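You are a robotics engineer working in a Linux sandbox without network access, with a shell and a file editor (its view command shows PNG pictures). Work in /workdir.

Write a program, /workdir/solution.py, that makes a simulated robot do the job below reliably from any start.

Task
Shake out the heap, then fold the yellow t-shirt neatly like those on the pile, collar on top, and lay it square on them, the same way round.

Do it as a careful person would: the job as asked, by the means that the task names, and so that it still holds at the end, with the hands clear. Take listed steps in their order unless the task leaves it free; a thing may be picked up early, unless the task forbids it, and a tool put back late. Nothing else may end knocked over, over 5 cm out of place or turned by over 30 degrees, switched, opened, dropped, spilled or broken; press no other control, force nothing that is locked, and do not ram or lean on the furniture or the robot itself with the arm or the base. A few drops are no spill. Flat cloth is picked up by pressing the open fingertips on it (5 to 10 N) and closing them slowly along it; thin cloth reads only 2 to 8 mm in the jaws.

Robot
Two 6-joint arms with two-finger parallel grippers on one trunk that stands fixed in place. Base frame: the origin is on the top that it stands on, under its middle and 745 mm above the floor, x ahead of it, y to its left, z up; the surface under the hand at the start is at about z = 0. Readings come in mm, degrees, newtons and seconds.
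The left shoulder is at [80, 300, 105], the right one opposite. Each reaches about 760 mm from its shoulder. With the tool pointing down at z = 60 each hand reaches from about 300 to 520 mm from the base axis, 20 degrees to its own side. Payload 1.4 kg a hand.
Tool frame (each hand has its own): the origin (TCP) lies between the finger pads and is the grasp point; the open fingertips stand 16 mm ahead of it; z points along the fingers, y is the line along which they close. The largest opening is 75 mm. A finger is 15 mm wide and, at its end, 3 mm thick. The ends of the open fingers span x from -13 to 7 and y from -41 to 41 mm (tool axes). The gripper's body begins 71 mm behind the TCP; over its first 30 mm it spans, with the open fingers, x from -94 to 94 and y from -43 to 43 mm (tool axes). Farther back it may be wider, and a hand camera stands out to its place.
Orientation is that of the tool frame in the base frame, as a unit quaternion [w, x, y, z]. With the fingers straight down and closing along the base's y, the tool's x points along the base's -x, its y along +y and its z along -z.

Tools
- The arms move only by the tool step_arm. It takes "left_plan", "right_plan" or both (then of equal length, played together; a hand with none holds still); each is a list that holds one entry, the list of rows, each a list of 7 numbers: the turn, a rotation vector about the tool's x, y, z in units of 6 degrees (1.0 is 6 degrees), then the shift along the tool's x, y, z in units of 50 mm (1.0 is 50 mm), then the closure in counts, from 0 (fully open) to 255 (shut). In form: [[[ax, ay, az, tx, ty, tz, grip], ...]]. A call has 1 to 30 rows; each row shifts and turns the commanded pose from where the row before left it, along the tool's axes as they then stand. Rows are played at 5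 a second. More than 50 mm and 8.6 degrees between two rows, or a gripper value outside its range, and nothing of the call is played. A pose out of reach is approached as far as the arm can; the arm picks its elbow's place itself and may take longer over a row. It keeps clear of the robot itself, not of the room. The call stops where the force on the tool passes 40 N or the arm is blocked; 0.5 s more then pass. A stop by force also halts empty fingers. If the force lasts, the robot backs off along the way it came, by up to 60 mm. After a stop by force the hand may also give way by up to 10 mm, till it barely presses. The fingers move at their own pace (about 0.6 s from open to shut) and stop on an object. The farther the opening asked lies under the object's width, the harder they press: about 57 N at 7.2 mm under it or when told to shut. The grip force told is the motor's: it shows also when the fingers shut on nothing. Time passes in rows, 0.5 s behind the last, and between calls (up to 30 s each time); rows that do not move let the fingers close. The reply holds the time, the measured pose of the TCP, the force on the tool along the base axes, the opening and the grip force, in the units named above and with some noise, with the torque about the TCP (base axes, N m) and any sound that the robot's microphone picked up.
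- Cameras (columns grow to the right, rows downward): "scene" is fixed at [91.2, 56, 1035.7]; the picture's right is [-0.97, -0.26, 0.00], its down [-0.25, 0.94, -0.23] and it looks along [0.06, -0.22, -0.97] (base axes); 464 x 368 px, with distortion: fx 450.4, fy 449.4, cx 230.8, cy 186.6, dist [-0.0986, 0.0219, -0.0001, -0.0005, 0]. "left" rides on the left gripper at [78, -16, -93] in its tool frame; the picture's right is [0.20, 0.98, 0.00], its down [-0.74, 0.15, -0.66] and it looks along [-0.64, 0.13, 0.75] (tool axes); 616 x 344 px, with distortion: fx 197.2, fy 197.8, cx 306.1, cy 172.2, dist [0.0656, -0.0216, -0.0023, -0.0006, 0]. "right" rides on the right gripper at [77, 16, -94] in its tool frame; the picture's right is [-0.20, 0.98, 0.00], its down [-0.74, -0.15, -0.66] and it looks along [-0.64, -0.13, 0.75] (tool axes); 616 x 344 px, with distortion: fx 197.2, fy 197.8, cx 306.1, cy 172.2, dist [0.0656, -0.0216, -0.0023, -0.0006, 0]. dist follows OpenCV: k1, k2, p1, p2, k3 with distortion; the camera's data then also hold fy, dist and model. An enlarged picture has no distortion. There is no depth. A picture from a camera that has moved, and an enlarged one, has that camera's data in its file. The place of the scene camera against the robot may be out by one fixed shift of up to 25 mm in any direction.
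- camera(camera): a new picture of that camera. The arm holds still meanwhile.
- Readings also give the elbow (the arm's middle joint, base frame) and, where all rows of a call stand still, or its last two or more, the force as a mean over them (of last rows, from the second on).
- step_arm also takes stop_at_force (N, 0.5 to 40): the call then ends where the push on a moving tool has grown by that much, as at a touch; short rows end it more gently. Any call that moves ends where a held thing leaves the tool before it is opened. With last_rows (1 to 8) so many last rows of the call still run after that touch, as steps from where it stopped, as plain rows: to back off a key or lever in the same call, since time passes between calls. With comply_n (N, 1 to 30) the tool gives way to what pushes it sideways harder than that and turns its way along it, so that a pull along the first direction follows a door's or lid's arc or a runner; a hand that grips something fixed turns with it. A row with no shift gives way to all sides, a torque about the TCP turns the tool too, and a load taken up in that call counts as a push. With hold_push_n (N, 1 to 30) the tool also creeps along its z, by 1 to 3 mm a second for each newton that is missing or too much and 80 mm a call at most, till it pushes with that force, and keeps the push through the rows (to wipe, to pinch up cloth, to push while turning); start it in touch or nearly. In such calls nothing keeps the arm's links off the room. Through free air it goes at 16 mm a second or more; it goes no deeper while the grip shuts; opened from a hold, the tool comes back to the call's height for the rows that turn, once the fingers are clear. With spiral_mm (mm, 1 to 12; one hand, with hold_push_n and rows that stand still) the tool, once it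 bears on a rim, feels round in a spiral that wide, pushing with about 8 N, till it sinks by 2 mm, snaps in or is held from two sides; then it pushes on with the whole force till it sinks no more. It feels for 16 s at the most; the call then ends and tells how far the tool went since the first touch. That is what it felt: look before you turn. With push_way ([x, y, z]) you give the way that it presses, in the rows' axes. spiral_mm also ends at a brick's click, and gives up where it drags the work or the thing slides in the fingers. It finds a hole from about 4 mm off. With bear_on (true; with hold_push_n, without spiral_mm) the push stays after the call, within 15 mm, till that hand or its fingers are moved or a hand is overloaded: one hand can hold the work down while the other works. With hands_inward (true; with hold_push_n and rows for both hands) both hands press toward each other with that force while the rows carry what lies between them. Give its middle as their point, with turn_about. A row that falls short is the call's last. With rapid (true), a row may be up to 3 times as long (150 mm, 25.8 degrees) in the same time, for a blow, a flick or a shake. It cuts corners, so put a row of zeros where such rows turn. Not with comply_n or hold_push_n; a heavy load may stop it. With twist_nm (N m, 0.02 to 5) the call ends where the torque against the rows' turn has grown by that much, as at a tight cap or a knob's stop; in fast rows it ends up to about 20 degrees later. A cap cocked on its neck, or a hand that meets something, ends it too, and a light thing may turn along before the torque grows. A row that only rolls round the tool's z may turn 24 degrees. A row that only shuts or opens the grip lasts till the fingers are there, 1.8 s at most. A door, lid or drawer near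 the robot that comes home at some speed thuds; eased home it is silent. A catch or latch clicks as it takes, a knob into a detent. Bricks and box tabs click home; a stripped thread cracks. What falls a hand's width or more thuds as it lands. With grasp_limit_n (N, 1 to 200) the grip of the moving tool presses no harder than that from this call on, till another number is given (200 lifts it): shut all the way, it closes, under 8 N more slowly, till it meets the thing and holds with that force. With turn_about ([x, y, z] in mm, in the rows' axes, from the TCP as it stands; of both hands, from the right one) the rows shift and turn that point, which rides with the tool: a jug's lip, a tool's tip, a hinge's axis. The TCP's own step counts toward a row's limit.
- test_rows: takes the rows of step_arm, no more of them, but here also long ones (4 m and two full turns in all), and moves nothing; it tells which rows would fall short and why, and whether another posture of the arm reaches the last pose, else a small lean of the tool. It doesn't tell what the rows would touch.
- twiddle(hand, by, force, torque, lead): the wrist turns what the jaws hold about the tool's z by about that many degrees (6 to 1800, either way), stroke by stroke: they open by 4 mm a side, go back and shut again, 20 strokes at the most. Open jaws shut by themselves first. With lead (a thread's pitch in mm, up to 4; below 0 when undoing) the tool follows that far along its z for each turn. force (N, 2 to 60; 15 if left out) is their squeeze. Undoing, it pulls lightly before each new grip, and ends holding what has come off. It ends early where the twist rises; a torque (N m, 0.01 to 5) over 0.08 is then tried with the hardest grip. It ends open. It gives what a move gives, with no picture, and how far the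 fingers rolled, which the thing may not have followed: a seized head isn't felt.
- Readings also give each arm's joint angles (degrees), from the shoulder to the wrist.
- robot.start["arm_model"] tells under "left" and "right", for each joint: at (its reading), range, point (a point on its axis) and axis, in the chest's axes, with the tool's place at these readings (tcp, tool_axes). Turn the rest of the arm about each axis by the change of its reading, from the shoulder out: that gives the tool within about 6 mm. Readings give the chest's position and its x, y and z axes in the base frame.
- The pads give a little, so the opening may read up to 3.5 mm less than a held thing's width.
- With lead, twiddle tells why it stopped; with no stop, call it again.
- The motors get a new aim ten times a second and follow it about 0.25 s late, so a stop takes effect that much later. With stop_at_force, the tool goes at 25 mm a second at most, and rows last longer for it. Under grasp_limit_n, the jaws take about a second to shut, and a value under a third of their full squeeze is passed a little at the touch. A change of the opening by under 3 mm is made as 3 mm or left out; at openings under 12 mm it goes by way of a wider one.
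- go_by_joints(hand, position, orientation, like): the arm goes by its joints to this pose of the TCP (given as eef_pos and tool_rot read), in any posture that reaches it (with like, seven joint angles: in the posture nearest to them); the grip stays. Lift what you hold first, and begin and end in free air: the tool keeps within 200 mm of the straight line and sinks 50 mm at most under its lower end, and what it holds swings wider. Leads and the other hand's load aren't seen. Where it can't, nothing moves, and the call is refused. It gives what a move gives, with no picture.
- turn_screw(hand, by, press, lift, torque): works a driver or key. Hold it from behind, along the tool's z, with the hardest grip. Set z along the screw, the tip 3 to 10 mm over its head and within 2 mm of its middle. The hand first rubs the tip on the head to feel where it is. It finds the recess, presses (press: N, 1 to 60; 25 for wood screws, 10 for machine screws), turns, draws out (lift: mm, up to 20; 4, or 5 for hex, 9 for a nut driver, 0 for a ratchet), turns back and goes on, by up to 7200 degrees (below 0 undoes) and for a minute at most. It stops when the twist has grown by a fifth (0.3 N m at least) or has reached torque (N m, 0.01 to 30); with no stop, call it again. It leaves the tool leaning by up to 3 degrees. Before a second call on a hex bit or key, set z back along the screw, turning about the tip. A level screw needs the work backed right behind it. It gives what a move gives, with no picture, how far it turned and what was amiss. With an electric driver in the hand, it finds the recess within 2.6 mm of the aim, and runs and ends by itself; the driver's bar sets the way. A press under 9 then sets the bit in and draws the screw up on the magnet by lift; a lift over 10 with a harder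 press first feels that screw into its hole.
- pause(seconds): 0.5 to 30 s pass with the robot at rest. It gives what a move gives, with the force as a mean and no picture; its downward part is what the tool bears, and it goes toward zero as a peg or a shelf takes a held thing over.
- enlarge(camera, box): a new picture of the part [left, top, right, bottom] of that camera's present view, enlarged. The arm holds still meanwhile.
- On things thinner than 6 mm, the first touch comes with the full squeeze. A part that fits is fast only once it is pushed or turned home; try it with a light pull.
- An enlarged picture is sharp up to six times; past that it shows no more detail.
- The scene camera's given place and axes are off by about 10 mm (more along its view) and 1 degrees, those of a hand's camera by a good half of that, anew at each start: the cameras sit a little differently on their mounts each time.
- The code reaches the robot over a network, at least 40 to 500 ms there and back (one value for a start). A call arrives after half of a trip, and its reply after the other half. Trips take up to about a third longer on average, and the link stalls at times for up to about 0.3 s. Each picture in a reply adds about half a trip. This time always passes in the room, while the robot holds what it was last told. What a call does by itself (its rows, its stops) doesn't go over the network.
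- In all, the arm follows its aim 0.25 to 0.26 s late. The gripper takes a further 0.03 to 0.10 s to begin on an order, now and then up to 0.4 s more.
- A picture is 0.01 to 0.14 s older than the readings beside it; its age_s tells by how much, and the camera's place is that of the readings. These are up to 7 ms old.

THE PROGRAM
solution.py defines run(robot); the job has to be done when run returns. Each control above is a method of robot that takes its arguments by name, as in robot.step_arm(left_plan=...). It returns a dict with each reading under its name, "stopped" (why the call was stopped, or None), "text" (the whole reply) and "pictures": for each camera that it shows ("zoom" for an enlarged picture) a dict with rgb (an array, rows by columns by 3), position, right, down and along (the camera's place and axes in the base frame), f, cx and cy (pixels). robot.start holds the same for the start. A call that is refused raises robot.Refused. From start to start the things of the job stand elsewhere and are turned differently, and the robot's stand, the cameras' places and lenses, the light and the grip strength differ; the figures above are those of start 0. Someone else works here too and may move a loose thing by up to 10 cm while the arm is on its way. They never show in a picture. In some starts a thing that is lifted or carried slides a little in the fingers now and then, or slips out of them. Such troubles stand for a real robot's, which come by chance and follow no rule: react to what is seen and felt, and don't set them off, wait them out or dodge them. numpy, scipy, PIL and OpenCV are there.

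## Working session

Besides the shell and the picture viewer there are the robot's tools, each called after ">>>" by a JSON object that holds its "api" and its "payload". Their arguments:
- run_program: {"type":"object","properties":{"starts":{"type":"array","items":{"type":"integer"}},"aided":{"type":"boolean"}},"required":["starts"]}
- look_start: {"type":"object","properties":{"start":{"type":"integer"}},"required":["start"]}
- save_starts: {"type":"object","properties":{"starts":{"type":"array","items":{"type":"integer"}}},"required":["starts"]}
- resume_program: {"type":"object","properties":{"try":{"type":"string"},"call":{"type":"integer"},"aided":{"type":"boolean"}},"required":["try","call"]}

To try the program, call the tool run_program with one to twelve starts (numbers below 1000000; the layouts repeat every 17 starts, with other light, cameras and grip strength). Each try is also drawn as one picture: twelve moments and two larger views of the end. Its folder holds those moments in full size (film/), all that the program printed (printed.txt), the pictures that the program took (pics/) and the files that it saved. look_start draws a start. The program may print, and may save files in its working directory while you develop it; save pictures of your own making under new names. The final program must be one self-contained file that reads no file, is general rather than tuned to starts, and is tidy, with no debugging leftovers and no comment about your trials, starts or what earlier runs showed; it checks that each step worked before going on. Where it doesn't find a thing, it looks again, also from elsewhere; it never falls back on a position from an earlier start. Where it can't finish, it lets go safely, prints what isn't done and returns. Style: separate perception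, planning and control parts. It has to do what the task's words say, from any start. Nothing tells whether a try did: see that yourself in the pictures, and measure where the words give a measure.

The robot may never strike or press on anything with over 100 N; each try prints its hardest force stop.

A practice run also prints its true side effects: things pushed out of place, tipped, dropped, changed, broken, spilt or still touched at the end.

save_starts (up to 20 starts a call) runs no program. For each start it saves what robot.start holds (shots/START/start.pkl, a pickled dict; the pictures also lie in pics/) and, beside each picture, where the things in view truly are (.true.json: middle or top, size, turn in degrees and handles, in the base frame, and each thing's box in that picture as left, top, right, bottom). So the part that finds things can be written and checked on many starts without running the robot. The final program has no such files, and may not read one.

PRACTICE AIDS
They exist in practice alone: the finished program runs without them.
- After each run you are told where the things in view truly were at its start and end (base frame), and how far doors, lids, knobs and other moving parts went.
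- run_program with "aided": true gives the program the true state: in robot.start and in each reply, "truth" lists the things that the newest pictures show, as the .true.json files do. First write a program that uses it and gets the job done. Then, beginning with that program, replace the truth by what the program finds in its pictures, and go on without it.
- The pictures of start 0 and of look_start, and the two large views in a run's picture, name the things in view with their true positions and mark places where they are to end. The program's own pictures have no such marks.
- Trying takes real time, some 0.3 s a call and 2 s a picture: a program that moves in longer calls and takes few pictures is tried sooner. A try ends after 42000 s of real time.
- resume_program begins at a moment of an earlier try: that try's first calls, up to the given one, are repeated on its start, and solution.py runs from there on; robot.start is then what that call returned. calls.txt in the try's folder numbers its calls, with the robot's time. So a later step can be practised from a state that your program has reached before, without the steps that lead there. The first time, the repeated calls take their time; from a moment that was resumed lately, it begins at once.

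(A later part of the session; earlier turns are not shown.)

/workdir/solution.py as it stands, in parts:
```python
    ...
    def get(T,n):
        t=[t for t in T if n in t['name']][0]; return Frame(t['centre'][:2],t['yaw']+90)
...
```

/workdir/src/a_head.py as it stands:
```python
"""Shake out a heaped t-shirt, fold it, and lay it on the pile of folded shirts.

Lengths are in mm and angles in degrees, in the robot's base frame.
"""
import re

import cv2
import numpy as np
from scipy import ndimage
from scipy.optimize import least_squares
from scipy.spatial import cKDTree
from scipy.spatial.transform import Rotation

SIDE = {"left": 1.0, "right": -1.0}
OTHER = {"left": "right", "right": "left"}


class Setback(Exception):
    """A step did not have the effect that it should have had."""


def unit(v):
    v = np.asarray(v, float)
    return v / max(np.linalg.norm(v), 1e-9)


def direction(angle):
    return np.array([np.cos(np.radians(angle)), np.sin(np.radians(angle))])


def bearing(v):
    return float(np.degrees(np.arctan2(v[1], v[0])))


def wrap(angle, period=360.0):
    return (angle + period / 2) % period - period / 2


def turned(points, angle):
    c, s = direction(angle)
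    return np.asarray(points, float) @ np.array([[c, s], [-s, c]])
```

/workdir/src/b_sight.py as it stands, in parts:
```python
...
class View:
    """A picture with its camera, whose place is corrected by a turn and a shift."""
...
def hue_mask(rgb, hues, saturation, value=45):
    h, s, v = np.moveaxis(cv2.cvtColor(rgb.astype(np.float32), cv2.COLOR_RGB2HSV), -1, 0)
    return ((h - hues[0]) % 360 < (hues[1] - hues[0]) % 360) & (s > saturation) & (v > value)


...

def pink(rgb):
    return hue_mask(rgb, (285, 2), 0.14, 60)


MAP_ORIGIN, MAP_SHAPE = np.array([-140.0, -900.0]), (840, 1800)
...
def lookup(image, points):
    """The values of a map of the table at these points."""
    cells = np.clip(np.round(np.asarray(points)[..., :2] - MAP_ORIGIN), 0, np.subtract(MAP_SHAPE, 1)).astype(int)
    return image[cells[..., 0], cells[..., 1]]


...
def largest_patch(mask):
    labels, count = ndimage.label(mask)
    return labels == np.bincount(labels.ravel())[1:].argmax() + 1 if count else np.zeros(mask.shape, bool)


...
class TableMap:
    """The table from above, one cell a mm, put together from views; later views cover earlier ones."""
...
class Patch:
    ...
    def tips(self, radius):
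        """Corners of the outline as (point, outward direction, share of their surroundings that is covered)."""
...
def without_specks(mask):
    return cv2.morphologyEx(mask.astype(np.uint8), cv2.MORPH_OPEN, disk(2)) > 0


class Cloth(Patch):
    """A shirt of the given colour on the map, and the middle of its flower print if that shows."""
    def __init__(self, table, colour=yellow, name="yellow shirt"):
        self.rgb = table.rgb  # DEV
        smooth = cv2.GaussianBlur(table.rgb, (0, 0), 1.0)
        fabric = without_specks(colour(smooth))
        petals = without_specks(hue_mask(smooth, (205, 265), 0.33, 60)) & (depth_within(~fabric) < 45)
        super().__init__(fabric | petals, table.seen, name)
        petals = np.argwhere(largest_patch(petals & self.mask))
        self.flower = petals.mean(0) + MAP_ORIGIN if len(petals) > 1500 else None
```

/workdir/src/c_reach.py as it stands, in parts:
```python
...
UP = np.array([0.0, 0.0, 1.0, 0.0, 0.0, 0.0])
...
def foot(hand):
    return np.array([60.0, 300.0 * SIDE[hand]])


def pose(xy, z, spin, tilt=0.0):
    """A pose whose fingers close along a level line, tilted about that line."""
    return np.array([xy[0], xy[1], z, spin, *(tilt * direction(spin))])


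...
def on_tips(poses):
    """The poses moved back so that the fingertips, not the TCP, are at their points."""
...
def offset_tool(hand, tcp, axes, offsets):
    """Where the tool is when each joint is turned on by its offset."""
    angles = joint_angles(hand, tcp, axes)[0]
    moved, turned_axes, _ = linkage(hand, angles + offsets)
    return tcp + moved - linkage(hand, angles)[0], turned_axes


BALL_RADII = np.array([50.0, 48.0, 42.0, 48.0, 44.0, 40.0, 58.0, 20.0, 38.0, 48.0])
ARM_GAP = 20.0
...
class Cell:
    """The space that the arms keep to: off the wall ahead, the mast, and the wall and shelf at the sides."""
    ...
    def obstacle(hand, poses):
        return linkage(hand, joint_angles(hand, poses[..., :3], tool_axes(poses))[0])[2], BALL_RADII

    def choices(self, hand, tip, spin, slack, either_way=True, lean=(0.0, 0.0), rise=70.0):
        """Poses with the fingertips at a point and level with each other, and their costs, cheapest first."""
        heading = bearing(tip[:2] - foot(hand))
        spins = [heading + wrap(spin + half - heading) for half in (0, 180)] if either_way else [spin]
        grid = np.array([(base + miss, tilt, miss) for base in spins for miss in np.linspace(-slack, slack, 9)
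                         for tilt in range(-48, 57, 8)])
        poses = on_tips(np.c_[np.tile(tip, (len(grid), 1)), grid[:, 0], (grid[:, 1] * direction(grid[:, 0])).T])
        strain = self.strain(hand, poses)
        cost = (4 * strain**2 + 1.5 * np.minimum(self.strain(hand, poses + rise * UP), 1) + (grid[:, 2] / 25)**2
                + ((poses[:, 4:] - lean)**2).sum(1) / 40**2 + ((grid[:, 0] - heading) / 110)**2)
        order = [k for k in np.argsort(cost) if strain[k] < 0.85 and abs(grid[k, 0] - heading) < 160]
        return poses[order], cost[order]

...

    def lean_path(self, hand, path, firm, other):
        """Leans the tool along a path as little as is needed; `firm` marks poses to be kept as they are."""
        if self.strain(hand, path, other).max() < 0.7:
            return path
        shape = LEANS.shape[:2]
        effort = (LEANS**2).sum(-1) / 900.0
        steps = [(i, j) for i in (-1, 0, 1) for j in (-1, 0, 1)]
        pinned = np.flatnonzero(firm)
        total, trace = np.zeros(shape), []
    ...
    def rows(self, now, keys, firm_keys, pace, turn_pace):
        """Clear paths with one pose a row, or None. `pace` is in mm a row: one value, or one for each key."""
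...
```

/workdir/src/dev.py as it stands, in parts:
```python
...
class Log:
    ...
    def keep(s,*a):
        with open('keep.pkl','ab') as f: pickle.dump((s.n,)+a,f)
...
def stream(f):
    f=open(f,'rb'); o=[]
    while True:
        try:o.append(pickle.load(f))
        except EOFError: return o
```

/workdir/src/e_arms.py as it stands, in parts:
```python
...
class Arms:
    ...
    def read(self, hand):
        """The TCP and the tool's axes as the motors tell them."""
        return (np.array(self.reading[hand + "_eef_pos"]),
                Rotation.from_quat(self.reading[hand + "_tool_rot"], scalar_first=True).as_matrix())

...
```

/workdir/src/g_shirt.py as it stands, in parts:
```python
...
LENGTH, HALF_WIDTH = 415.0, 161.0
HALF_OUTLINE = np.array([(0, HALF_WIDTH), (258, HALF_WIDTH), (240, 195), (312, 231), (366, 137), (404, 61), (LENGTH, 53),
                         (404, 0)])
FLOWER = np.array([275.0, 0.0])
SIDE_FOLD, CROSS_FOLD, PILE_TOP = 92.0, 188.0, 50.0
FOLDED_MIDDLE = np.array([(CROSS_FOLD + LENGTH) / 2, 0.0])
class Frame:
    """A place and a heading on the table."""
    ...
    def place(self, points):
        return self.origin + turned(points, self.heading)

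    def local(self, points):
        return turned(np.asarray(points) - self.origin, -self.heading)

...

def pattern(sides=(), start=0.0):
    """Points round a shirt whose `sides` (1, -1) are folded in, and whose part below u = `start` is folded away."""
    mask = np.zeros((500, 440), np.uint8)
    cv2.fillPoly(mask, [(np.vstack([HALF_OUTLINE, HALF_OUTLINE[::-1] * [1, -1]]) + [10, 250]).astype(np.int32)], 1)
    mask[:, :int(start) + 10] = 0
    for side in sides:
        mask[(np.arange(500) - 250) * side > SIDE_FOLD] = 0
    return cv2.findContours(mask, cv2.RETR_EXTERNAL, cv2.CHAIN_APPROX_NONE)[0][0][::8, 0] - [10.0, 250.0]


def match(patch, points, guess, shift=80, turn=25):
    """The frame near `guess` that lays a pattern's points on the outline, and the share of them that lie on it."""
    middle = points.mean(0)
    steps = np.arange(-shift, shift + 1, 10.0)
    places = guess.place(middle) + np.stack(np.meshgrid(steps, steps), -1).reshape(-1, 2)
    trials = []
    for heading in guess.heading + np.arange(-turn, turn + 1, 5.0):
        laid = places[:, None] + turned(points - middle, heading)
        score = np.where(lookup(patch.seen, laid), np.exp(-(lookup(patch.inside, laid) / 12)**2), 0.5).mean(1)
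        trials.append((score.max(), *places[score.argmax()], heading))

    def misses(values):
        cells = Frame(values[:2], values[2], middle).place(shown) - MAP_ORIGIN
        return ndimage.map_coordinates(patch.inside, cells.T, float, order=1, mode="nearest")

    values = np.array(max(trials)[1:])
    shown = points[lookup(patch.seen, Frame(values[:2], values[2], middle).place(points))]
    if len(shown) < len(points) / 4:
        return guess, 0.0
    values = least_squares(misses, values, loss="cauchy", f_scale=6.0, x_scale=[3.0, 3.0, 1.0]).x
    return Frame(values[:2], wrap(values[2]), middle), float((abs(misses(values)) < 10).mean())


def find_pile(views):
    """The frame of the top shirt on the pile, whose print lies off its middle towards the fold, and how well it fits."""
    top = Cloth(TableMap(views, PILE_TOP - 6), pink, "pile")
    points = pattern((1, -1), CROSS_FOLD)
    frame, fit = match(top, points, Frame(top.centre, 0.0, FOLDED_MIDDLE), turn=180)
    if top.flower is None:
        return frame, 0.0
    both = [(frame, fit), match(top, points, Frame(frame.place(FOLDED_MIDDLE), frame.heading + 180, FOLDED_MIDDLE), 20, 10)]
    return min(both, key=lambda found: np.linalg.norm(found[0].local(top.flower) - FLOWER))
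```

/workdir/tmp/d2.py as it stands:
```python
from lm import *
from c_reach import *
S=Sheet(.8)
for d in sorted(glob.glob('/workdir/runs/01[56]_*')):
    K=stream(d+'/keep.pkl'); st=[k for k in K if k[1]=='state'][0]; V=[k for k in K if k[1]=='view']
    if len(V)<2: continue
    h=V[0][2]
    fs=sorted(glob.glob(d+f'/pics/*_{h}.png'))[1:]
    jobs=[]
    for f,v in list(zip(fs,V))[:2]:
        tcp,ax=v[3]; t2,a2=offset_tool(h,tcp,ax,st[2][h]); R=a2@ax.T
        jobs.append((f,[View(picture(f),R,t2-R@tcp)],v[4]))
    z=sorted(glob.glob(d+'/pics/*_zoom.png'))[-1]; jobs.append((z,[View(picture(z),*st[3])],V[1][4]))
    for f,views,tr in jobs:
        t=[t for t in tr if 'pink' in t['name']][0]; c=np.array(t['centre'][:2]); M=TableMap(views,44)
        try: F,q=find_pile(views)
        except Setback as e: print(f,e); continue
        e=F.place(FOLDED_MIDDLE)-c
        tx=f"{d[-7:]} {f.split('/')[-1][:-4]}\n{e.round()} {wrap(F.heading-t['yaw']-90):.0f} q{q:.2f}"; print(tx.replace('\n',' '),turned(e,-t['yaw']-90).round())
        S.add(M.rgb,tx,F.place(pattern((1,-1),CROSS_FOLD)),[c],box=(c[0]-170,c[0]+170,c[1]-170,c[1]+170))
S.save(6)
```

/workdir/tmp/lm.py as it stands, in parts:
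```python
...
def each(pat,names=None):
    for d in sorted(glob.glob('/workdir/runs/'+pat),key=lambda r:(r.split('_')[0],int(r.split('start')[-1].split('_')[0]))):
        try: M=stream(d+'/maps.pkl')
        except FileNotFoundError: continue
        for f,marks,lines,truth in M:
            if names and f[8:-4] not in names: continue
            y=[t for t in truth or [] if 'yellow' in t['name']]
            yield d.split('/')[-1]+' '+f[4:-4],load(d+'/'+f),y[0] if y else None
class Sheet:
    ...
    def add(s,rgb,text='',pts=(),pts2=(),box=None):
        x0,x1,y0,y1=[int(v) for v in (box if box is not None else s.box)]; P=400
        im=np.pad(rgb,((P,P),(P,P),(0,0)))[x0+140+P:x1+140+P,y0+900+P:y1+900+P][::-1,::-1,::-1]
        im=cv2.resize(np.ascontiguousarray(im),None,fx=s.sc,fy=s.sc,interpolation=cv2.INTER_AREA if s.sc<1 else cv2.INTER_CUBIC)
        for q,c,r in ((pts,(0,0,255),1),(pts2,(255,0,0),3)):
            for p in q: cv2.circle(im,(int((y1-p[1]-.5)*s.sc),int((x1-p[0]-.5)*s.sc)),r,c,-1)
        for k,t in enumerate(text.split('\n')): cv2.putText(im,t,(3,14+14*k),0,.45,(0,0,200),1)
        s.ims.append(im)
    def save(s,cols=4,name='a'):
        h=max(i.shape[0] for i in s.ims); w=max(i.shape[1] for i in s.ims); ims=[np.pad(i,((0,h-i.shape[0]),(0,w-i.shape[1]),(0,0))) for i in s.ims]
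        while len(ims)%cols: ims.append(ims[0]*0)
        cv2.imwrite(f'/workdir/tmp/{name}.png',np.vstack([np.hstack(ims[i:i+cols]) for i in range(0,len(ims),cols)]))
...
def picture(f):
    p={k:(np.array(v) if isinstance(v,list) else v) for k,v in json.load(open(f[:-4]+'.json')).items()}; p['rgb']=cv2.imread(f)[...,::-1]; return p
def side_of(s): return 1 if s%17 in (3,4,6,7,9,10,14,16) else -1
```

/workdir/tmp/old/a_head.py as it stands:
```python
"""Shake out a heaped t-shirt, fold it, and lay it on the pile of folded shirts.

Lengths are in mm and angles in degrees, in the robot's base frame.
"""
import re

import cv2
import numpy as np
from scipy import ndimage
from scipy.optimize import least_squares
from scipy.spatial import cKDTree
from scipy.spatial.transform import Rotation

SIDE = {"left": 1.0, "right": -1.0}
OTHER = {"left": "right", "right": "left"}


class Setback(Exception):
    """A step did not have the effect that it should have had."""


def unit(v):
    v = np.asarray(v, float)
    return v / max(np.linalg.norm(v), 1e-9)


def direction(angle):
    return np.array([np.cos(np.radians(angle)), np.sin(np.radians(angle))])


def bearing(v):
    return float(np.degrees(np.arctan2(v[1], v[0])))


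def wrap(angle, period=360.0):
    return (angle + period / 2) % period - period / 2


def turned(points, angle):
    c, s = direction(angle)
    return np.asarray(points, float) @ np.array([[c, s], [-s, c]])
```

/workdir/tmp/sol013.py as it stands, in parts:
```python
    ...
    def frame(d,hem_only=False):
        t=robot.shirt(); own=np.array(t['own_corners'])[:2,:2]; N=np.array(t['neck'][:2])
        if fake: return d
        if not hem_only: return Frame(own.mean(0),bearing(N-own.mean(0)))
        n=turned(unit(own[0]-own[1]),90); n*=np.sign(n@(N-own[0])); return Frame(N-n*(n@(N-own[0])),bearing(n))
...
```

View /workdir/tmp/a.png

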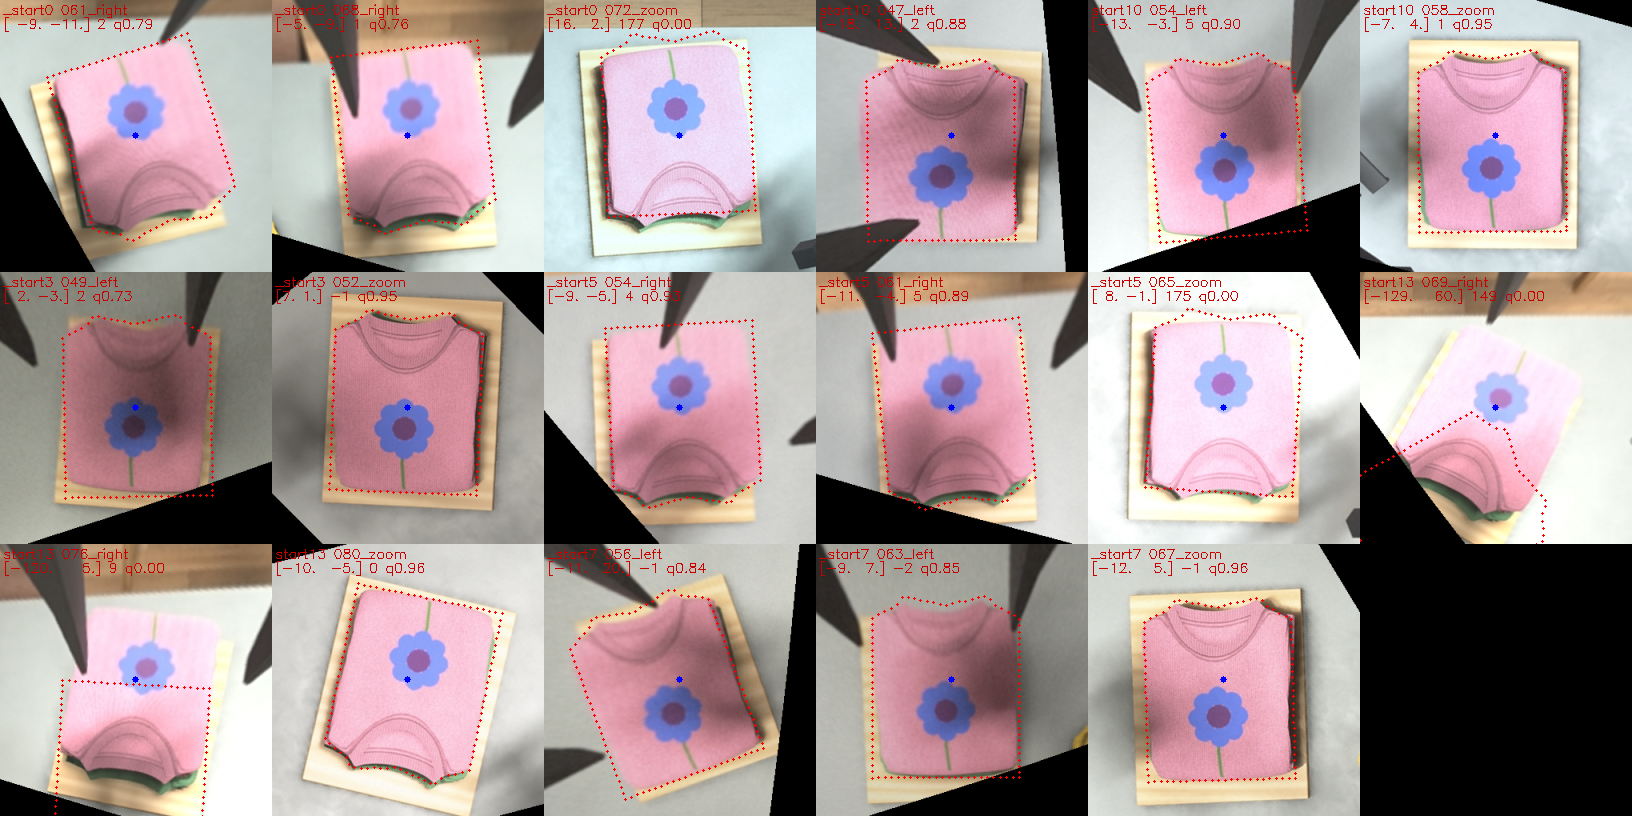

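```bash
cd /workdir/tmp && cat > d3.py <<'E'
from lm import *
from c_reach import *
np.set_printoptions(precision=2,suppress=True,linewidth=200)
for d in sorted(glob.glob('/workdir/runs/01[56]_*')):
    K=stream(d+'/keep.pkl'); st=[k for k in K if k[1]=='state'][0]; V=[k for k in K if k[1]=='view']
    if len(V)<2: continue
    h=V[0][2]
    fs=sorted(glob.glob(d+f'/pics/*_{h}.png'))[1:]
    jobs=[]
    for f,v in list(zip(fs,V))[:2]:
        tcp,ax=v[3]; t2,a2=offset_tool(h,tcp,ax,st[2][h]); R=a2@ax.T
        jobs.append((f,[View(picture(f),R,t2-R@tcp)],v[4]))
    z=sorted(glob.glob(d+'/pics/*_zoom.png'))[-1]; jobs.append((z,[View(picture(z),*st[3])],V[1][4]))
    for f,views,tr in jobs:
        t=[t for t in tr if 'pink' in t['name']][0]; F=Frame(np.array(t['centre'][:2]),t['yaw']+90); M=TableMap(views,44); sm=cv2.GaussianBlur(M.rgb,(0,0),2)
        o=lookup(sm,F.place([[-80,50],[-80,-50],[40,50],[-27,24],[0,150],[0,-150]]))
        H=cv2.cvtColor(o[None].astype(np.float32),cv2.COLOR_RGB2HSV)[0]
        print(d[-7:],f[-9:-4],' | '.join(f'{a:3.0f} {b:.2f} {c:3.0f}' for a,b,c in H))
E
python d3.py; cp ../runs/015_start3/pics/041_left.png a.png
```

```text
_start0 right 338 0.23 254 | 333 0.18 255 | 341 0.27 239 | 240 0.35 233 | 153 0.05 209 |   0 0.00   0
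_start0 right 334 0.20 254 | 332 0.19 249 | 341 0.27 254 | 229 0.40 253 | 147 0.05 236 | 152 0.06 215
_start0 _zoom 296 0.11 241 | 298 0.12 239 | 276 0.11 250 | 219 0.42 254 | 189 0.13 254 | 189 0.13 243
start10 _left 338 0.28 219 | 339 0.30 219 | 344 0.31 161 | 231 0.51 196 | 168 0.03 191 |   0 0.00   0
start10 _left 330 0.21 253 | 338 0.29 252 | 340 0.30 240 | 231 0.50 225 | 163 0.03 230 | 160 0.03 178
start10 _zoom 332 0.28 237 | 330 0.25 251 | 332 0.28 238 | 228 0.56 253 | 188 0.06 137 | 198 0.07 236
_start3 _left   0 0.00   0 |   0 0.00   0 |   0 0.00   0 |   0 0.00   0 |   0 0.00   0 |   0 0.00   0
_start3 _left 352 0.34 191 | 353 0.34 186 | 354 0.34 149 | 231 0.46 125 |  65 0.07 147 |  66 0.08 122
_start3 _zoom 350 0.35 182 | 349 0.34 208 | 349 0.35 199 | 232 0.49 184 |  36 0.10 101 |  47 0.05 168
_start5 right 340 0.23 248 | 340 0.22 249 | 347 0.34 208 | 232 0.43 239 |  75 0.02 211 |  60 0.01 214
_start5 right 340 0.24 246 | 340 0.25 247 | 346 0.34 216 | 232 0.47 228 |  75 0.02 214 | 120 0.01 191
_start5 _zoom 308 0.09 254 | 310 0.09 254 | 315 0.12 254 | 222 0.32 254 |  90 0.02 221 | 160 0.01 250
start13 right 304 0.05 255 |  12 0.02 250 | 339 0.24 254 | 228 0.25 253 |  98 0.03 254 | 100 0.04 253
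start13 right 322 0.12 254 | 347 0.07 242 | 340 0.24 254 | 237 0.29 250 |  75 0.02 255 |  87 0.04 216
start13 _zoom 339 0.22 251 | 339 0.23 250 | 337 0.20 252 | 244 0.37 226 |  40 0.01 239 |  40 0.01 214
_start7 _left 347 0.29 231 | 352 0.34 157 | 350 0.33 192 | 284 0.37 104 |  66 0.05 186 |  60 0.05  41
_start7 _left 347 0.31 206 | 350 0.33 193 | 347 0.30 209 | 232 0.48 170 |  68 0.04 182 |  51 0.06 124
_start7 _zoom 347 0.32 216 | 344 0.28 240 | 344 0.28 237 | 230 0.50 220 |  77 0.04 166 |  90 0.03 216
```

View /workdir/tmp/a.png

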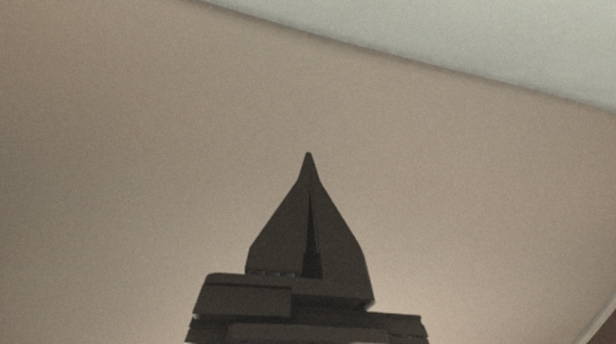

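```bash
cd /workdir && python - <<'E'
s=open('src/b_sight.py').read()
s=s.replace('''def pink(rgb):
    return hue_mask(rgb, (285, 2), 0.14, 60)
''','''def pink(rgb):
    red, green, blue = np.moveaxis(rgb / np.maximum(rgb.max(-1, keepdims=True), 1).astype(np.float32), -1, 0)
    return (red + blue - 2 * green > np.interp(rgb.max(-1), [60, 110, 250], [0.6, 0.2, 0.08])) & (blue > green - 0.02)
''')
s=s.replace('''        petals = np.argwhere(largest_patch(petals & self.mask))
''','''        petals = np.argwhere(largest_patch(without_specks(hue_mask(smooth, (200, 262), 0.2, 60)) & self.mask))
''')
open('src/b_sight.py','w').write(s)
s=open('src/g_shirt.py').read()
s=s.replace("(240, 195), (312, 231), (366, 137)","(240, 202), (316, 240), (368, 139)")
s=s.replace('''def pattern(sides=(), start=0.0):
    """Points round a shirt whose `sides` (1, -1) are folded in, and whose part below u = `start` is folded away."""''','''def pattern(sides=(), start=0.0, end=LENGTH):
    """Points round a shirt whose `sides` (1, -1) are folded in, and of which u = `start` to `end` is left."""''')
s=s.replace("    mask[:, :int(start) + 10] = 0\n","    mask[:, :int(start) + 10] = mask[:, int(end) + 11:] = 0\n")
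s=s.replace("def match(patch, points, guess, shift=80, turn=25):","def match(patch, points, guess, shift=80, turn=25, pivot=None):").replace("    middle = points.mean(0)\n","    middle = points.mean(0) if pivot is None else pivot\n")
s=s[:s.index('def find_pile')]+'''def find_pile(views):
    """The frame of the top shirt on the pile, found by its print and its outline, and how well it fits."""
    top = Cloth(TableMap(views, PILE_TOP - 4), pink, "pile")
    if top.flower is None:
        raise Setback("the print on the pile does not show")
    return match(top, pattern((1, -1), CROSS_FOLD), Frame(top.flower, 0.0, FLOWER), 10, 180, FLOWER)
'''
open('src/g_shirt.py','w').write(s)
E
cd tmp; python d2.py; cat > d4.py <<'E'
from lm import *
S=Sheet(.45,(140,600,-330,330))
for n,t,y in list(each('013*',['cuff']))+list(each('012*'))[1::4][:0]:
    s=int(n.split('start')[1].split()[0]); g=side_of(s)
    c=Cloth(t); P=pattern(end=295); F,q=match(c,P,Frame([490,20*g],180)); 
    T=[min([(np.linalg.norm(t[0]-F.place([0,k*161])),round(t[2],2)) for t in c.tips(25)]) for k in (1,-1)]
    print(n,F.origin.round(),round(F.heading,1),round(q,2),c.area, None if c.flower is None else F.local(c.flower).round(),np.round(T,2).tolist())
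    S.add(c.rgb,f'{n} {q:.2f}',F.place(P))
S.save()
E
python d4.py
```

```text
_start0 061_right [ -8. -11.] 2 q0.78 [11.  9.]
_start0 068_right [-7. -8.] 3 q0.69 [7. 8.]
_start0 072_zoom [-3.  5.] 0 q0.91 [ 3. -5.]
start10 047_left [-18.  15.] 5 q0.83 [-18.  15.]
start10 054_left [-17.  -3.] 5 q0.92 [-17.  -3.]
start10 058_zoom [-7.  4.] 0 q0.94 [-7.  4.]
/workdir/runs/015_start3/pics/041_left.png the pile is not in view
_start3 049_left [-4.  1.] -3 q0.70 [-4.  1.]
_start3 052_zoom [7. 1.] -2 q0.94 [7. 1.]
_start5 054_right [-10.  -4.] 4 q0.91 [10.  5.]
_start5 061_right [-11.  -3.] 7 q0.86 [11.  3.]
_start5 065_zoom [-5.  3.] -1 q0.94 [ 5. -3.]
start13 069_right [-33.  19.] 7 q0.64 [38. -0.]
start13 076_right [-13.  -4.] 5 q0.61 [12.  7.]
start13 080_zoom [-10.  -5.] 0 q0.95 [9. 7.]
_start7 056_left [-10.  20.] -1 q0.81 [-2. 22.]
_start7 063_left [-13.   8.] -2 q0.83 [-13.   8.]
_start7 067_zoom [-12.   4.] -1 q0.95 [-12.   5.]
013_start1 066_cuff [507. -39.] -179.2 0.82 103690.0 None [[12.2, 0.32], [5.34, 0.33]]
013_start2 046_cuff [515. -45.] -179.2 0.82 102432.0 None [[15.76, 0.31], [3.89, 0.3]]
013_start5 055_cuff [493. -47.] 177.1 0.83 104816.0 [275.  -4.] [[9.39, 0.31], [4.23, 0.33]]
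013_start9 056_cuff [512.  57.] -173.2 0.68 98925.0 [268.   2.] [[14.17, 0.33], [5.18, 0.31]]
013_start12 067_cuff [517. -37.] 179.7 0.83 107092.0 None [[5.93, 0.32], [4.4, 0.31]]
013_start15 051_cuff [519. -57.] 177.3 0.8 103287.0 None [[16.72, 0.31], [5.89, 0.32]]
013_start21 060_cuff [519.  67.] -173.6 0.6 94664.0 [258.  10.] [[10.8, 0.31], [11.46, 0.31]]
013_start22 056_cuff [511. -39.] 180.0 0.85 102980.0 None [[12.29, 0.31], [2.87, 0.3]]
013_start23 048_cuff [518.  28.] -179.3 0.74 100890.0 None [[11.25, 0.32], [21.01, 0.3]]
013_start27 047_cuff [503.  43.] -179.1 0.74 104434.0 None [[6.38, 0.32], [15.62, 0.31]]
013_start31 062_cuff [513.  63.] -173.9 0.63 99481.0 None [[21.59, 0.35], [7.13, 0.3]]
013_start33 052_cuff [512.  55.] -176.9 0.7 99243.0 None [[6.01, 0.33], [11.63, 0.29]]
```

View /workdir/tmp/a.png

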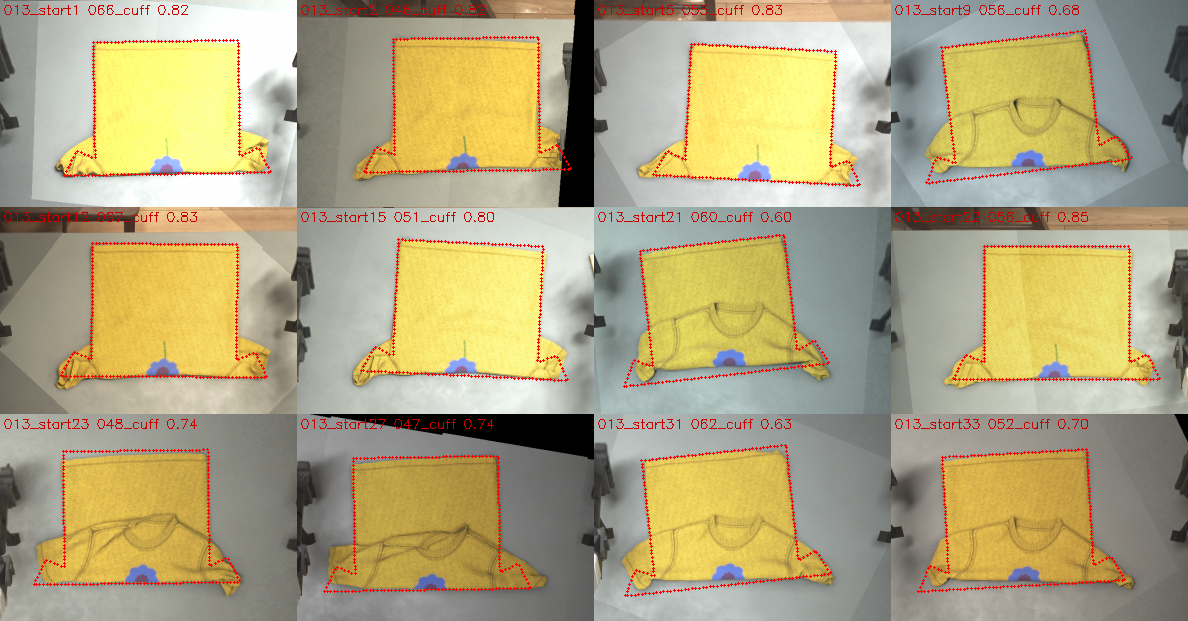

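```bash
cd /workdir && cat src/x_ops.py | head -24; python - <<'E'
s=open('src/c_reach.py').read()
a=s.index('    def choices('); b=s.index('    def lean_path(')
s=s[:a]+'''    def choices(self, hand, tip, spin, slack, cants=(0.0,), lean=(0.0, 0.0), rise=70.0):
        """Poses with the fingertips at a point, and their costs, cheapest first; a cant raises one finger above the other."""
        heading = bearing(tip[:2] - foot(hand))
        spins, tilt, cant = np.reshape(np.meshgrid(spin + np.unique(np.linspace(-slack, slack, 7)), range(-48, 57, 8), cants), (3, -1))
        leans = tilt * direction(spins) + cant * direction(spins + 90)
        poses = on_tips(np.c_[np.tile(tip, (len(spins), 1)), spins, leans.T])
        strain = self.strain(hand, poses)
        cost = (4 * strain**2 + 1.5 * np.minimum(self.strain(hand, poses + rise * UP), 1) + ((spins - spin) / max(slack, 1))**2
                + ((poses[:, 4:] - lean)**2).sum(1) / 40**2 + ((spins - heading) / 110)**2)
        order = [k for k in np.argsort(cost) if strain[k] < 0.85 and abs(spins[k] - heading) < 160]
        return poses[order], cost[order]

    def matches(self, choices, now):
        """Ways to pick one pose for each hand with the arms clear of each other, as (cost, poses), cheapest first."""
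        both = {hand: choices.get(hand, (now[hand][None], np.zeros(1))) for hand in SIDE}
        (lefts, left_cost), (rights, right_cost) = both["left"], both["right"]
        if not len(lefts) or not len(rights):
            return []
        a, b = self.obstacle("left", lefts)[0], self.obstacle("right", rights)[0]
        gap = np.array([(cdist(one, b.reshape(-1, 3)).reshape(len(one), len(b), -1) - BALL_RADII[:, None, None] - BALL_RADII)
                        .min((0, 2)) for one in a])
        cost = np.where(gap > ARM_GAP + 4, left_cost[:, None] + right_cost + np.maximum(2 - gap / 25, 0), np.inf)
        best = zip(*np.unravel_index(np.argsort(cost, axis=None)[:40], cost.shape))
        return [(cost[i, j], {hand: both[hand][0][k] for hand, k in (("left", i), ("right", j)) if hand in choices})
                for i, j in best if np.isfinite(cost[i, j])]

'''+s[b:]
open('src/c_reach.py','w').write(s)
s=open('src/a_head.py').read().replace("from scipy.spatial import cKDTree\n","from scipy.spatial.distance import cdist\n").replace("import re\n","import itertools\nimport re\n")
open('src/a_head.py','w').write(s)
E
grep -n "cKDTree" src/*.py; grep -h "hold_push" runs/015_start{0,5,10,3}/log.txt runs/016*/log.txt | cut -c1-260; grep -h -A1 "# slide\|after push" runs/015_start{5,3}/log.txt | cut -c1-200
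```

```text
from h_moves import *
from dev import *
def tip_grip(t): return Grip(t[0]-11*t[1],t[1],42.,False,40.,-1.)
def outer_tips(c,axis=np.array([0,1.])):
    T=[t for t in c.tips(45) if t[2]<.345] or c.tips(45); T=sorted(T,key=lambda t:t[0]@axis); return T[-1],T[0]
def level(C,h,tip,spin,toward,want,tilt=0.):
    g=np.array([(a,b) for a in range(-96,97,8) for b in range(-48,49,6)]); line=direction(spin+90); line=line*np.sign(line@toward)
    P=on_tips(np.c_[np.tile(tip,(len(g),1)),np.full(len(g),spin),g[:,:1]*line+g[:,1:]*direction(spin)])
    s=C.strain(h,P); c=6*s**2+100*(s>.8)+((g[:,1]-tilt)/14)**2+((g[:,0]-want)/50)**2
    return P[c.argmin()],c.min()
def transfer(H,robot,grip,F,L,pile,flip,want=45,tilt=0.,margin=30):
    """F: packet frame (origin at fold edge middle, heading to collar); pile likewise"""
    C=H.cell; A=H.arms; h='left' if C.open_side>0 else 'right'; loc=F.local(grip.point)
    end=pile.place(loc*[1,-1 if flip else 1]); tail=unit(pile.place([L/2,0])-end); t0=unit(F.place([L/2,0])-grip.point); hang=np.linalg.norm([L-loc[0],abs(loc[1])*2.3])
    opts=[]
    for cost,P in C.matches({h:grip.choices(C,h)},A.now)[::3]:
        p=P[h]; hd=bearing(end-foot(h)); sp=hd+wrap(p[3]+bearing(tail)-bearing(t0)+180*flip-hd)
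        pts=[(end+(hang+margin)*tail,50+hang+15),(end+.72*hang*tail,50+.72*hang),(end+.35*hang*tail,55+.42*hang),(end+.08*hang*tail,62+.12*hang),(end,64)]
        K=[level(C,h,np.array([*q,z]),sp,tail,want,tilt) for q,z in pts]
        if max(k[1] for k in K)>50: continue
        lean=turned(K[0][0][4:],p[3]-sp); w=np.linalg.norm(lean); way=unit(lean) if w>1 else t0
        a,b=grip.point+.75*hang*t0-foot(h),pts[0][0]-foot(h); M=[level(C,h,np.array([*(grip.point+.25*hang*t0),.45*hang]),p[3],way,w*.3,tilt)]
        for s in (0,.25,.5,.75):
            q=foot(h)+direction(bearing(a)+s*wrap(bearing(b)-bearing(a)))*max((1-s)*np.linalg.norm(a)+s*np.linalg.norm(b),360*(s>0))
51 step_arm real=318 t=94.6 right_plan=24 hold_push_n=14 | r [396.1, -339.8, 55.1] F=[2, -7, 22] gap=74.5
64 step_arm real=1424 t=122.3 right_plan=24 hold_push_n=14 | r [344.0, -619.1, 63.3] F=[0, 7, 13] gap=74.8
45 step_arm real=275 t=83.6 right_plan=24 hold_push_n=20 | r [358.9, -331.6, 58.7] F=[-2, -9, 23] gap=73.7
58 step_arm real=1427 t=110.3 right_plan=24 hold_push_n=20 | r [302.3, -471.2, 74.6] F=[6, 7, 22] gap=74.1
40 step_arm real=236 t=71.3 left_plan=24 hold_push_n=14 | l [397.5, 349.8, 60.5] F=[-4, 7, 22] gap=74.4
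53 step_arm real=1283 t=95.3 left_plan=24 hold_push_n=14 | l [113.8, 611.6, 37.4] F=[3, 1, 9] gap=74.7
36 step_arm real=237 t=67.6 left_plan=24 hold_push_n=20 | l [383.7, 339.5, 58.1] F=[-6, 7, 21] gap=74.5
49 step_arm real=1328 t=91.0 left_plan=24 hold_push_n=20 | l [117.6, 532.7, 75.5] F=[8, -1, 23] gap=74.5
43 step_arm real=352 t=85.8 left_plan=9 right_plan=9 hold_push_n=7 | l [457.6, 229.0, 15.8] F=[-2, 1, 4] gap=0.0 | r [445.8, -232.7, 14.9] F=[3, -1, 9] gap=0.0
48 step_arm real=394 t=95.3 left_plan=9 right_plan=9 hold_push_n=7 | l [235.3, 247.6, 21.0] F=[0, -2, 7] gap=0.0 | r [229.1, -255.1, 16.1] F=[2, -2, 9] gap=0.0
56 step_arm real=495 t=115.0 right_plan=24 hold_push_n=20 | r [413.9, -332.7, 50.0] F=[3, -8, 23] gap=74.2
65 step_arm real=596 t=133.8 right_plan=24 hold_push_n=20 | r [341.6, -434.2, 23.9] F=[0, 7, 16] gap=31.3
34 step_arm real=265 t=49.9 left_plan=9 right_plan=9 hold_push_n=7 | l [464.9, 220.3, 15.6] F=[4, -1, 10] gap=0.0 | r [450.4, -230.2, 15.0] F=[0, 0, 6] gap=0.0
40 step_arm real=311 t=60.6 left_plan=9 right_plan=9 hold_push_n=7 | l [249.4, 248.1, 17.7] F=[-1, 0, 8] gap=0.0 | r [230.6, -255.6, 16.8] F=[-3, -2, 12] gap=0.0
48 step_arm real=401 t=77.0 left_plan=24 hold_push_n=14 | l [419.1, 349.7, 60.6] F=[-2, 5, 14] gap=74.3
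57 step_arm real=478 t=91.0 left_plan=24 hold_push_n=14 | l [336.8, 618.7, 22.5] F=[1, -5, 8] gap=32.0
# slide [[ 303.  -493.    66.   -22.1    0.    -0. ]
 [ 370.  -320.    66.   -20.1    0.    -0. ]]
--
# after push {'left': array([-0.1, -0.6,  2.5]), 'right': array([-12.9, -11.7,  -6.7])}
46 step_arm real=283 t=84.8 right_plan=2 | r [372.3, -320.4, 92.8] F=[0, 1, -1] gap=74.7
--
# after push {'left': array([-0.1, -0.4,  2.6]), 'right': array([-1.7, 22.2, -3.2])}
59 step_arm real=1501 t=111.5 right_plan=2 | r [306.7, -490.3, 109.1] F=[0, 1, -1] gap=74.8
--
# slide [[100.  540.   66.   42.1   0.    0. ]
 [398.4 338.4  66.6  45.1   5.6   5.7]]
--
# after push {'left': array([-9.5,  3.3, -7.9]), 'right': array([ 1.2, -0.5,  0.9])}
37 step_arm real=243 t=68.6 left_plan=2 | l [394.7, 335.7, 93.6] F=[-1, 0, -2] gap=74.9
--
# after push {'left': array([17.3, -1. , -1.9]), 'right': array([ 1.2, -0.5,  0.8])}
50 step_arm real=1389 t=91.9 left_plan=2 | l [105.6, 534.4, 114.2] F=[0, 0, -1] gap=74.9
```

```bash
cd /workdir && cat > src/i_plans.py <<'E'
from c_reach import *
from g_shirt import *
# =============================================================================
# Planning: grips, and the courses along which the cloth is carried
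# =============================================================================
# A move is (grip, course); a course lists the fingertips' x, y and z and how far the cloth has been turned.

CORNER_INSET, OVERHANG = 22.0, 16.0
ARC = np.array([(0.08, 0.3), (0.3, 0.62), (0.5, 0.7), (0.7, 0.6), (0.92, 0.22), (1.0, 0.0)])


class Grip:
    """A pinch whose fingertips come down on both sides of `point` and meet there."""
    sweep, dip = 0.0, 0.0

    def __init__(self, point, outward, opening=42.0, slack=40.0):
        self.point, self.outward, self.opening, self.slack = np.asarray(point, float), unit(outward), opening, slack

    def spins(self, hand):
        heading = bearing(self.point - foot(hand))
        return [heading + wrap(bearing(self.outward) + quarter - heading) for quarter in (90, -90)]

    def sense(self, spin):
        return np.sign(direction(spin + 90) @ self.outward)

    def choices(self, cell, hand, spin):
        return cell.choices(hand, np.array([*self.point, 0.0]), spin, self.slack, [-self.dip * self.sense(spin)])

    def landing(self, closed):
        """The pose in which the open fingers come down, for the pose in which they end."""
        aside = self.sweep * self.sense(closed[3]) * direction(closed[3] + 90)
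        return closed + np.r_[aside, self.sweep * np.radians(self.dip), np.zeros(3)]


class Scoop(Grip):
    """A grip that takes all layers at an edge: one finger holds them down, the other sweeps in along the table."""

    def __init__(self, edge, outward, layers=2, depth=33.0, slack=25.0):
        super().__init__(edge - depth * unit(outward), outward, depth + 15.0, slack)
        self.sweep, self.dip = self.opening / 2, 1.2 * layers


def tip_grip(tip):
    point, outward, _ = tip
    return Grip(point - 11 * outward, outward)


def hem_grips(cloth, frame):
    grips, tips = [], [tip[0] for tip in cloth.tips(25)]
    for side in (1, -1):
        corner, outward = frame.place([0, side * HALF_WIDTH]), frame.way([-1, side])
        near = [tip for tip in tips if np.linalg.norm(tip - corner) < 28]
        grips.append(Scoop(near[0] if near else cloth.edge(corner, outward), outward, 2, 36.0, 35.0))
    return grips


def fold_over(grip, target, z):
    """The move that carries a grip over the line halfway to its target."""
    share, rise = ARC.T[:, :, None]
    way = target - grip.point
    return grip, np.hstack([grip.point + share * way, rise * np.linalg.norm(way) / 2 + share * z, 0 * share])


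def side_fold(cloth, frame, side):
    """The moves that fold in what lies beyond one side's fold line, at the sleeve and at the hem."""
    outline, outward, moves = frame.local(cloth.outline) * [1, side], frame.way([0, side]), []
    hem = frame.local(cloth.edge(frame.place([0, side * (SIDE_FOLD + 40)]), frame.way([-1, 0])))[0]
    for zone, line in ((outline[:, 0] > CROSS_FOLD, SIDE_FOLD - 1), (abs(outline[:, 0] - hem - 26) < 6, SIDE_FOLD - 5)):
        part = outline[zone]
        if len(part) and part[:, 1].max() > SIDE_FOLD + OVERHANG:
            reach = part[:, 1].max()
            tip = part[part[:, 1] > reach - min(40, 0.4 * (reach - line)), 0]
            edge = cloth.edge(frame.place([(tip.min() + tip.max()) / 2, side * reach]), outward)
            grip = Scoop(edge, outward, 2, np.clip(0.5 * (reach - line), 18, 33), 35.0)
            u, v = frame.local(grip.point)
            moves.append(fold_over(grip, frame.place([u, 2 * side * line - v]), 11.0))
    return moves


def end_grips(cloth, frame, end, layers):
    """Grips at both corners of the folded shirt's lower end, which is at about u = `end`."""
    grips, outward = [], frame.way([-1, 0])
    for side in (1, -1):
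        flank = frame.local(cloth.edge(frame.place([end + 30, side * SIDE_FOLD]), frame.way([0, side])))[1]
        v = side * (np.clip(side * flank, SIDE_FOLD - 15, SIDE_FOLD + 15) - CORNER_INSET)
        grips.append(Scoop(cloth.edge(frame.place([end, v]), outward), outward, layers, 33.0, 15.0))
    return grips


def cross_fold(cloth, frame):
    """The moves that lay the hem over to the shoulders."""
    grips = end_grips(cloth, frame, 0.0, 4)
    held = frame.local([grip.point for grip in grips])
    return [fold_over(grip, frame.place([2 * (CROSS_FOLD - 4) - u, v - held[:, 1].mean()]), 16.0)
            for grip, (u, v) in zip(grips, held)]


def stacking(cloth, frame, pile):
    """The moves that lift the folded shirt by its fold and lay it on the pile, its other face up."""
    grips = end_grips(cloth, frame, CROSS_FOLD, 8)
    held = frame.local([grip.point for grip in grips])
    middle, turn = held.mean(0), wrap(pile.heading + 180 - frame.heading)
    end = (middle[0] + CROSS_FOLD + 33) / 2
    lift = [(*frame.place(middle + [ahead, 0]), z, 0) for ahead, z in ((8, 35), (55, 125), (90, 255))]
    lay = [(*pile.place([end + ahead, 0]), PILE_TOP + z, turn)
           for ahead, z in ((230, 205), (225, 155), (130, 105), (50, 48), (0, 14))]
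    course = np.vstack([lift, np.linspace(lift[-1], lay[0], 5)[1:-1], lay])
    return [(grip, course + [(*turned([0, v - middle[1]], frame.heading + angle), 0, 0) for angle in course[:, 3]])
            for grip, (_, v) in zip(grips, held)]


def sequence(*stages):
    return {hand: [stage[hand] for stage in stages] for hand in stages[0]}


def pinches(cell, now, grips):
    """For each way round of the hands, the poses in which they can make their grips, as (cost, poses), cheapest first."""
    ways = [[(hand, grip.choices(cell, hand, spin)) for spin in grip.spins(hand)] for hand, grip in grips.items()]
    return [cell.matches(dict(choices), now) for choices in itertools.product(*ways)]


def along_course(closed, end, course):
    """Poses along a course, changing evenly from the one at the pinch to the one at its end."""
    travel = np.cumsum(np.linalg.norm(np.diff(np.vstack([closed[:3], course[:, :3]]), axis=0), axis=1))
    total = course[-1, 3]
    return on_tips([[*point, (1 - share) * (closed[3] + turn) + share * (end[3] + turn - total),
                     *((1 - share) * turned(closed[4:], turn) + share * turned(end[4:], turn - total))]
                    for (*point, turn), share in zip(course, travel / travel[-1])])


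def carries(cell, now, moves, pace):
    """Ways to make one move, or two at once, best first, as (grips, poses at the pinch, paths, courses) by hand."""
    options = []
    for hands in itertools.permutations(SIDE, len(moves)):
        grips, courses = (dict(zip(hands, part)) for part in zip(*moves))
        for found in pinches(cell, now, grips):
            for cost, closed in found[:21:20]:
                choices = {}
                for hand, (*tip, turn) in ((hand, courses[hand][-1]) for hand in hands):
                    cants = grips[hand].sense(closed[hand][3]) * np.array([20, 0, -18, -36])
                    choices[hand] = cell.choices(hand, np.array(tip), closed[hand][3] + turn, 0.7 * grips[hand].slack, cants,
                                                 20 * turned(grips[hand].outward, turn))
                options += [(cost + more, grips, courses, closed, end) for more, end in cell.matches(choices, now)[:1]]
    for cost, grips, courses, closed, end in sorted(options, key=lambda option: option[0])[:4]:
        keys = {hand: along_course(closed[hand], end[hand], courses[hand]) for hand in grips}
        paths = cell.rows({**now, **closed}, keys, [-1], pace, 15)
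        cell.last_cost = cost  # DEV
        if paths:
            yield grips, closed, paths, courses
E
cat >> tmp/lm.py <<'E'
def synth(points,F,flower=False):
    t=T(); t.rgb=np.full(MAP_SHAPE+(3,),150,np.uint8); t.seen=np.ones(MAP_SHAPE,bool)
    cv2.fillPoly(t.rgb,[(F.place(points)-MAP_ORIGIN)[:,::-1].round().astype(np.int32)],(240,200,50))
    if flower: cv2.circle(t.rgb,tuple(int(v) for v in (F.place(FLOWER)-MAP_ORIGIN)[::-1]),35,(90,110,230),-1)
    return Cloth(t)
np.set_printoptions(precision=1,suppress=True,linewidth=200)
E
cat > tmp/d5.py <<'E'
from lm import *
from i_plans import *
g=int(sys.argv[1]); C=Cell(); C.open_side=g
now={h:pose([450.0, 310.0 * SIDE[h]], 120.0, 0.0, 68.0) for h in SIDE}
F=Frame([145,-35],0) if g<0 else Frame([335,260],-90)
c=synth(pattern((1,-1),CROSS_FOLD),F)
for x,y,hd in eval(sys.argv[2]):
    t=time.time(); C.last_cost=-1; r=next(carries(C,now,stacking(c,F,Frame([x,y*g],hd,FOLDED_MIDDLE)),45),None)
    print(x,y,hd,round(time.time()-t,1),round(C.last_cost,1),r and (len(r[2]['left']),[p[-1].round() for p in r[2].values()]),flush=True)
if r: print(r[1])
E
cd tmp; (python d5.py -1 "[(x,y,h) for x in (350,390,430) for y in (265,) for h in (165,180,195,210)]" > o1.txt & python d5.py 1 "[(x,y,h) for x in (360,400,440) for y in (250,) for h in (-15,0,15,30)]" > o2.txt; wait); cat o1.txt o2.txt
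```

```text
350 265 165 5.3 8.8 None
350 265 180 6.0 8.0 None
350 265 195 2.0 6.9 (66, [array([ 407., -164.,   79.,  -75.,   12.,  -46.]), array([ 442., -316.,   80.,  100.,   16.,   11.])])
350 265 210 0.4 6.2 (31, [array([ 384., -152.,   79.,  -60.,    3.,  -45.]), array([ 452., -290.,   80.,  -60.,   12.,   16.])])
390 265 165 0.3 8.2 (26, [array([ 481., -205.,   76., -105.,   22.,  -56.]), array([ 445., -355.,   80.,   75.,   19.,    3.])])
390 265 180 0.3 7.7 (26, [array([ 467., -181.,   77.,  -90.,   18.,  -56.]), array([ 466., -336.,   79.,   90.,   18.,   -0.])])
390 265 195 0.3 7.2 (26, [array([ 446., -163.,   78.,  -75.,   14.,  -54.]), array([ 482., -314.,   79.,  105.,   17.,    5.])])
390 265 210 0.4 6.6 (31, [array([ 423., -151.,   78.,  -60.,    7.,  -52.]), array([ 491., -288.,   79.,  -60.,   16.,    9.])])
430 265 165 0.3 8.7 (26, [array([ 522., -203.,   75., -105.,   20.,  -63.]), array([ 485., -353.,   79.,   75.,   17.,   -5.])])
430 265 180 0.3 8.0 (26, [array([ 506., -181.,   77.,  -86.,   21.,  -55.]), array([ 506., -336.,   79.,   90.,   18.,   -0.])])
430 265 195 0.3 7.4 (28, [array([ 483., -165.,   78.,  -75.,   30.,  -42.]), array([ 522., -316.,   80.,  105.,   15.,   12.])])
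430 265 210 0.3 7.1 (32, [array([ 459., -153.,   79.,  -60.,   24.,  -42.]), array([ 532., -290.,   80.,  112.,   14.,   14.])])
{'left': array([362.4,  40.4,  16.7, -90. ,   9.6, -16. ]), 'right': array([ 361.7, -116. ,   15.6,   85. ,   13. ,   39. ])}
360 250 -15 1.9 9.3 None
360 250 0 1.9 8.4 None
360 250 15 1.9 8.2 None
360 250 30 7.1 11.7 None
400 250 -15 1.8 9.1 None
400 250 0 1.9 8.4 None
400 250 15 1.9 8.2 None
400 250 30 2.1 9.0 (33, [array([370., 139.,  80., -64., -17.,  36.]), array([287., 271.,  80., -55.,  26.,  -2.])])
440 250 -15 1.8 9.1 None
440 250 0 1.9 8.5 None
440 250 15 1.9 8.2 None
440 250 30 5.1 12.9 None
```

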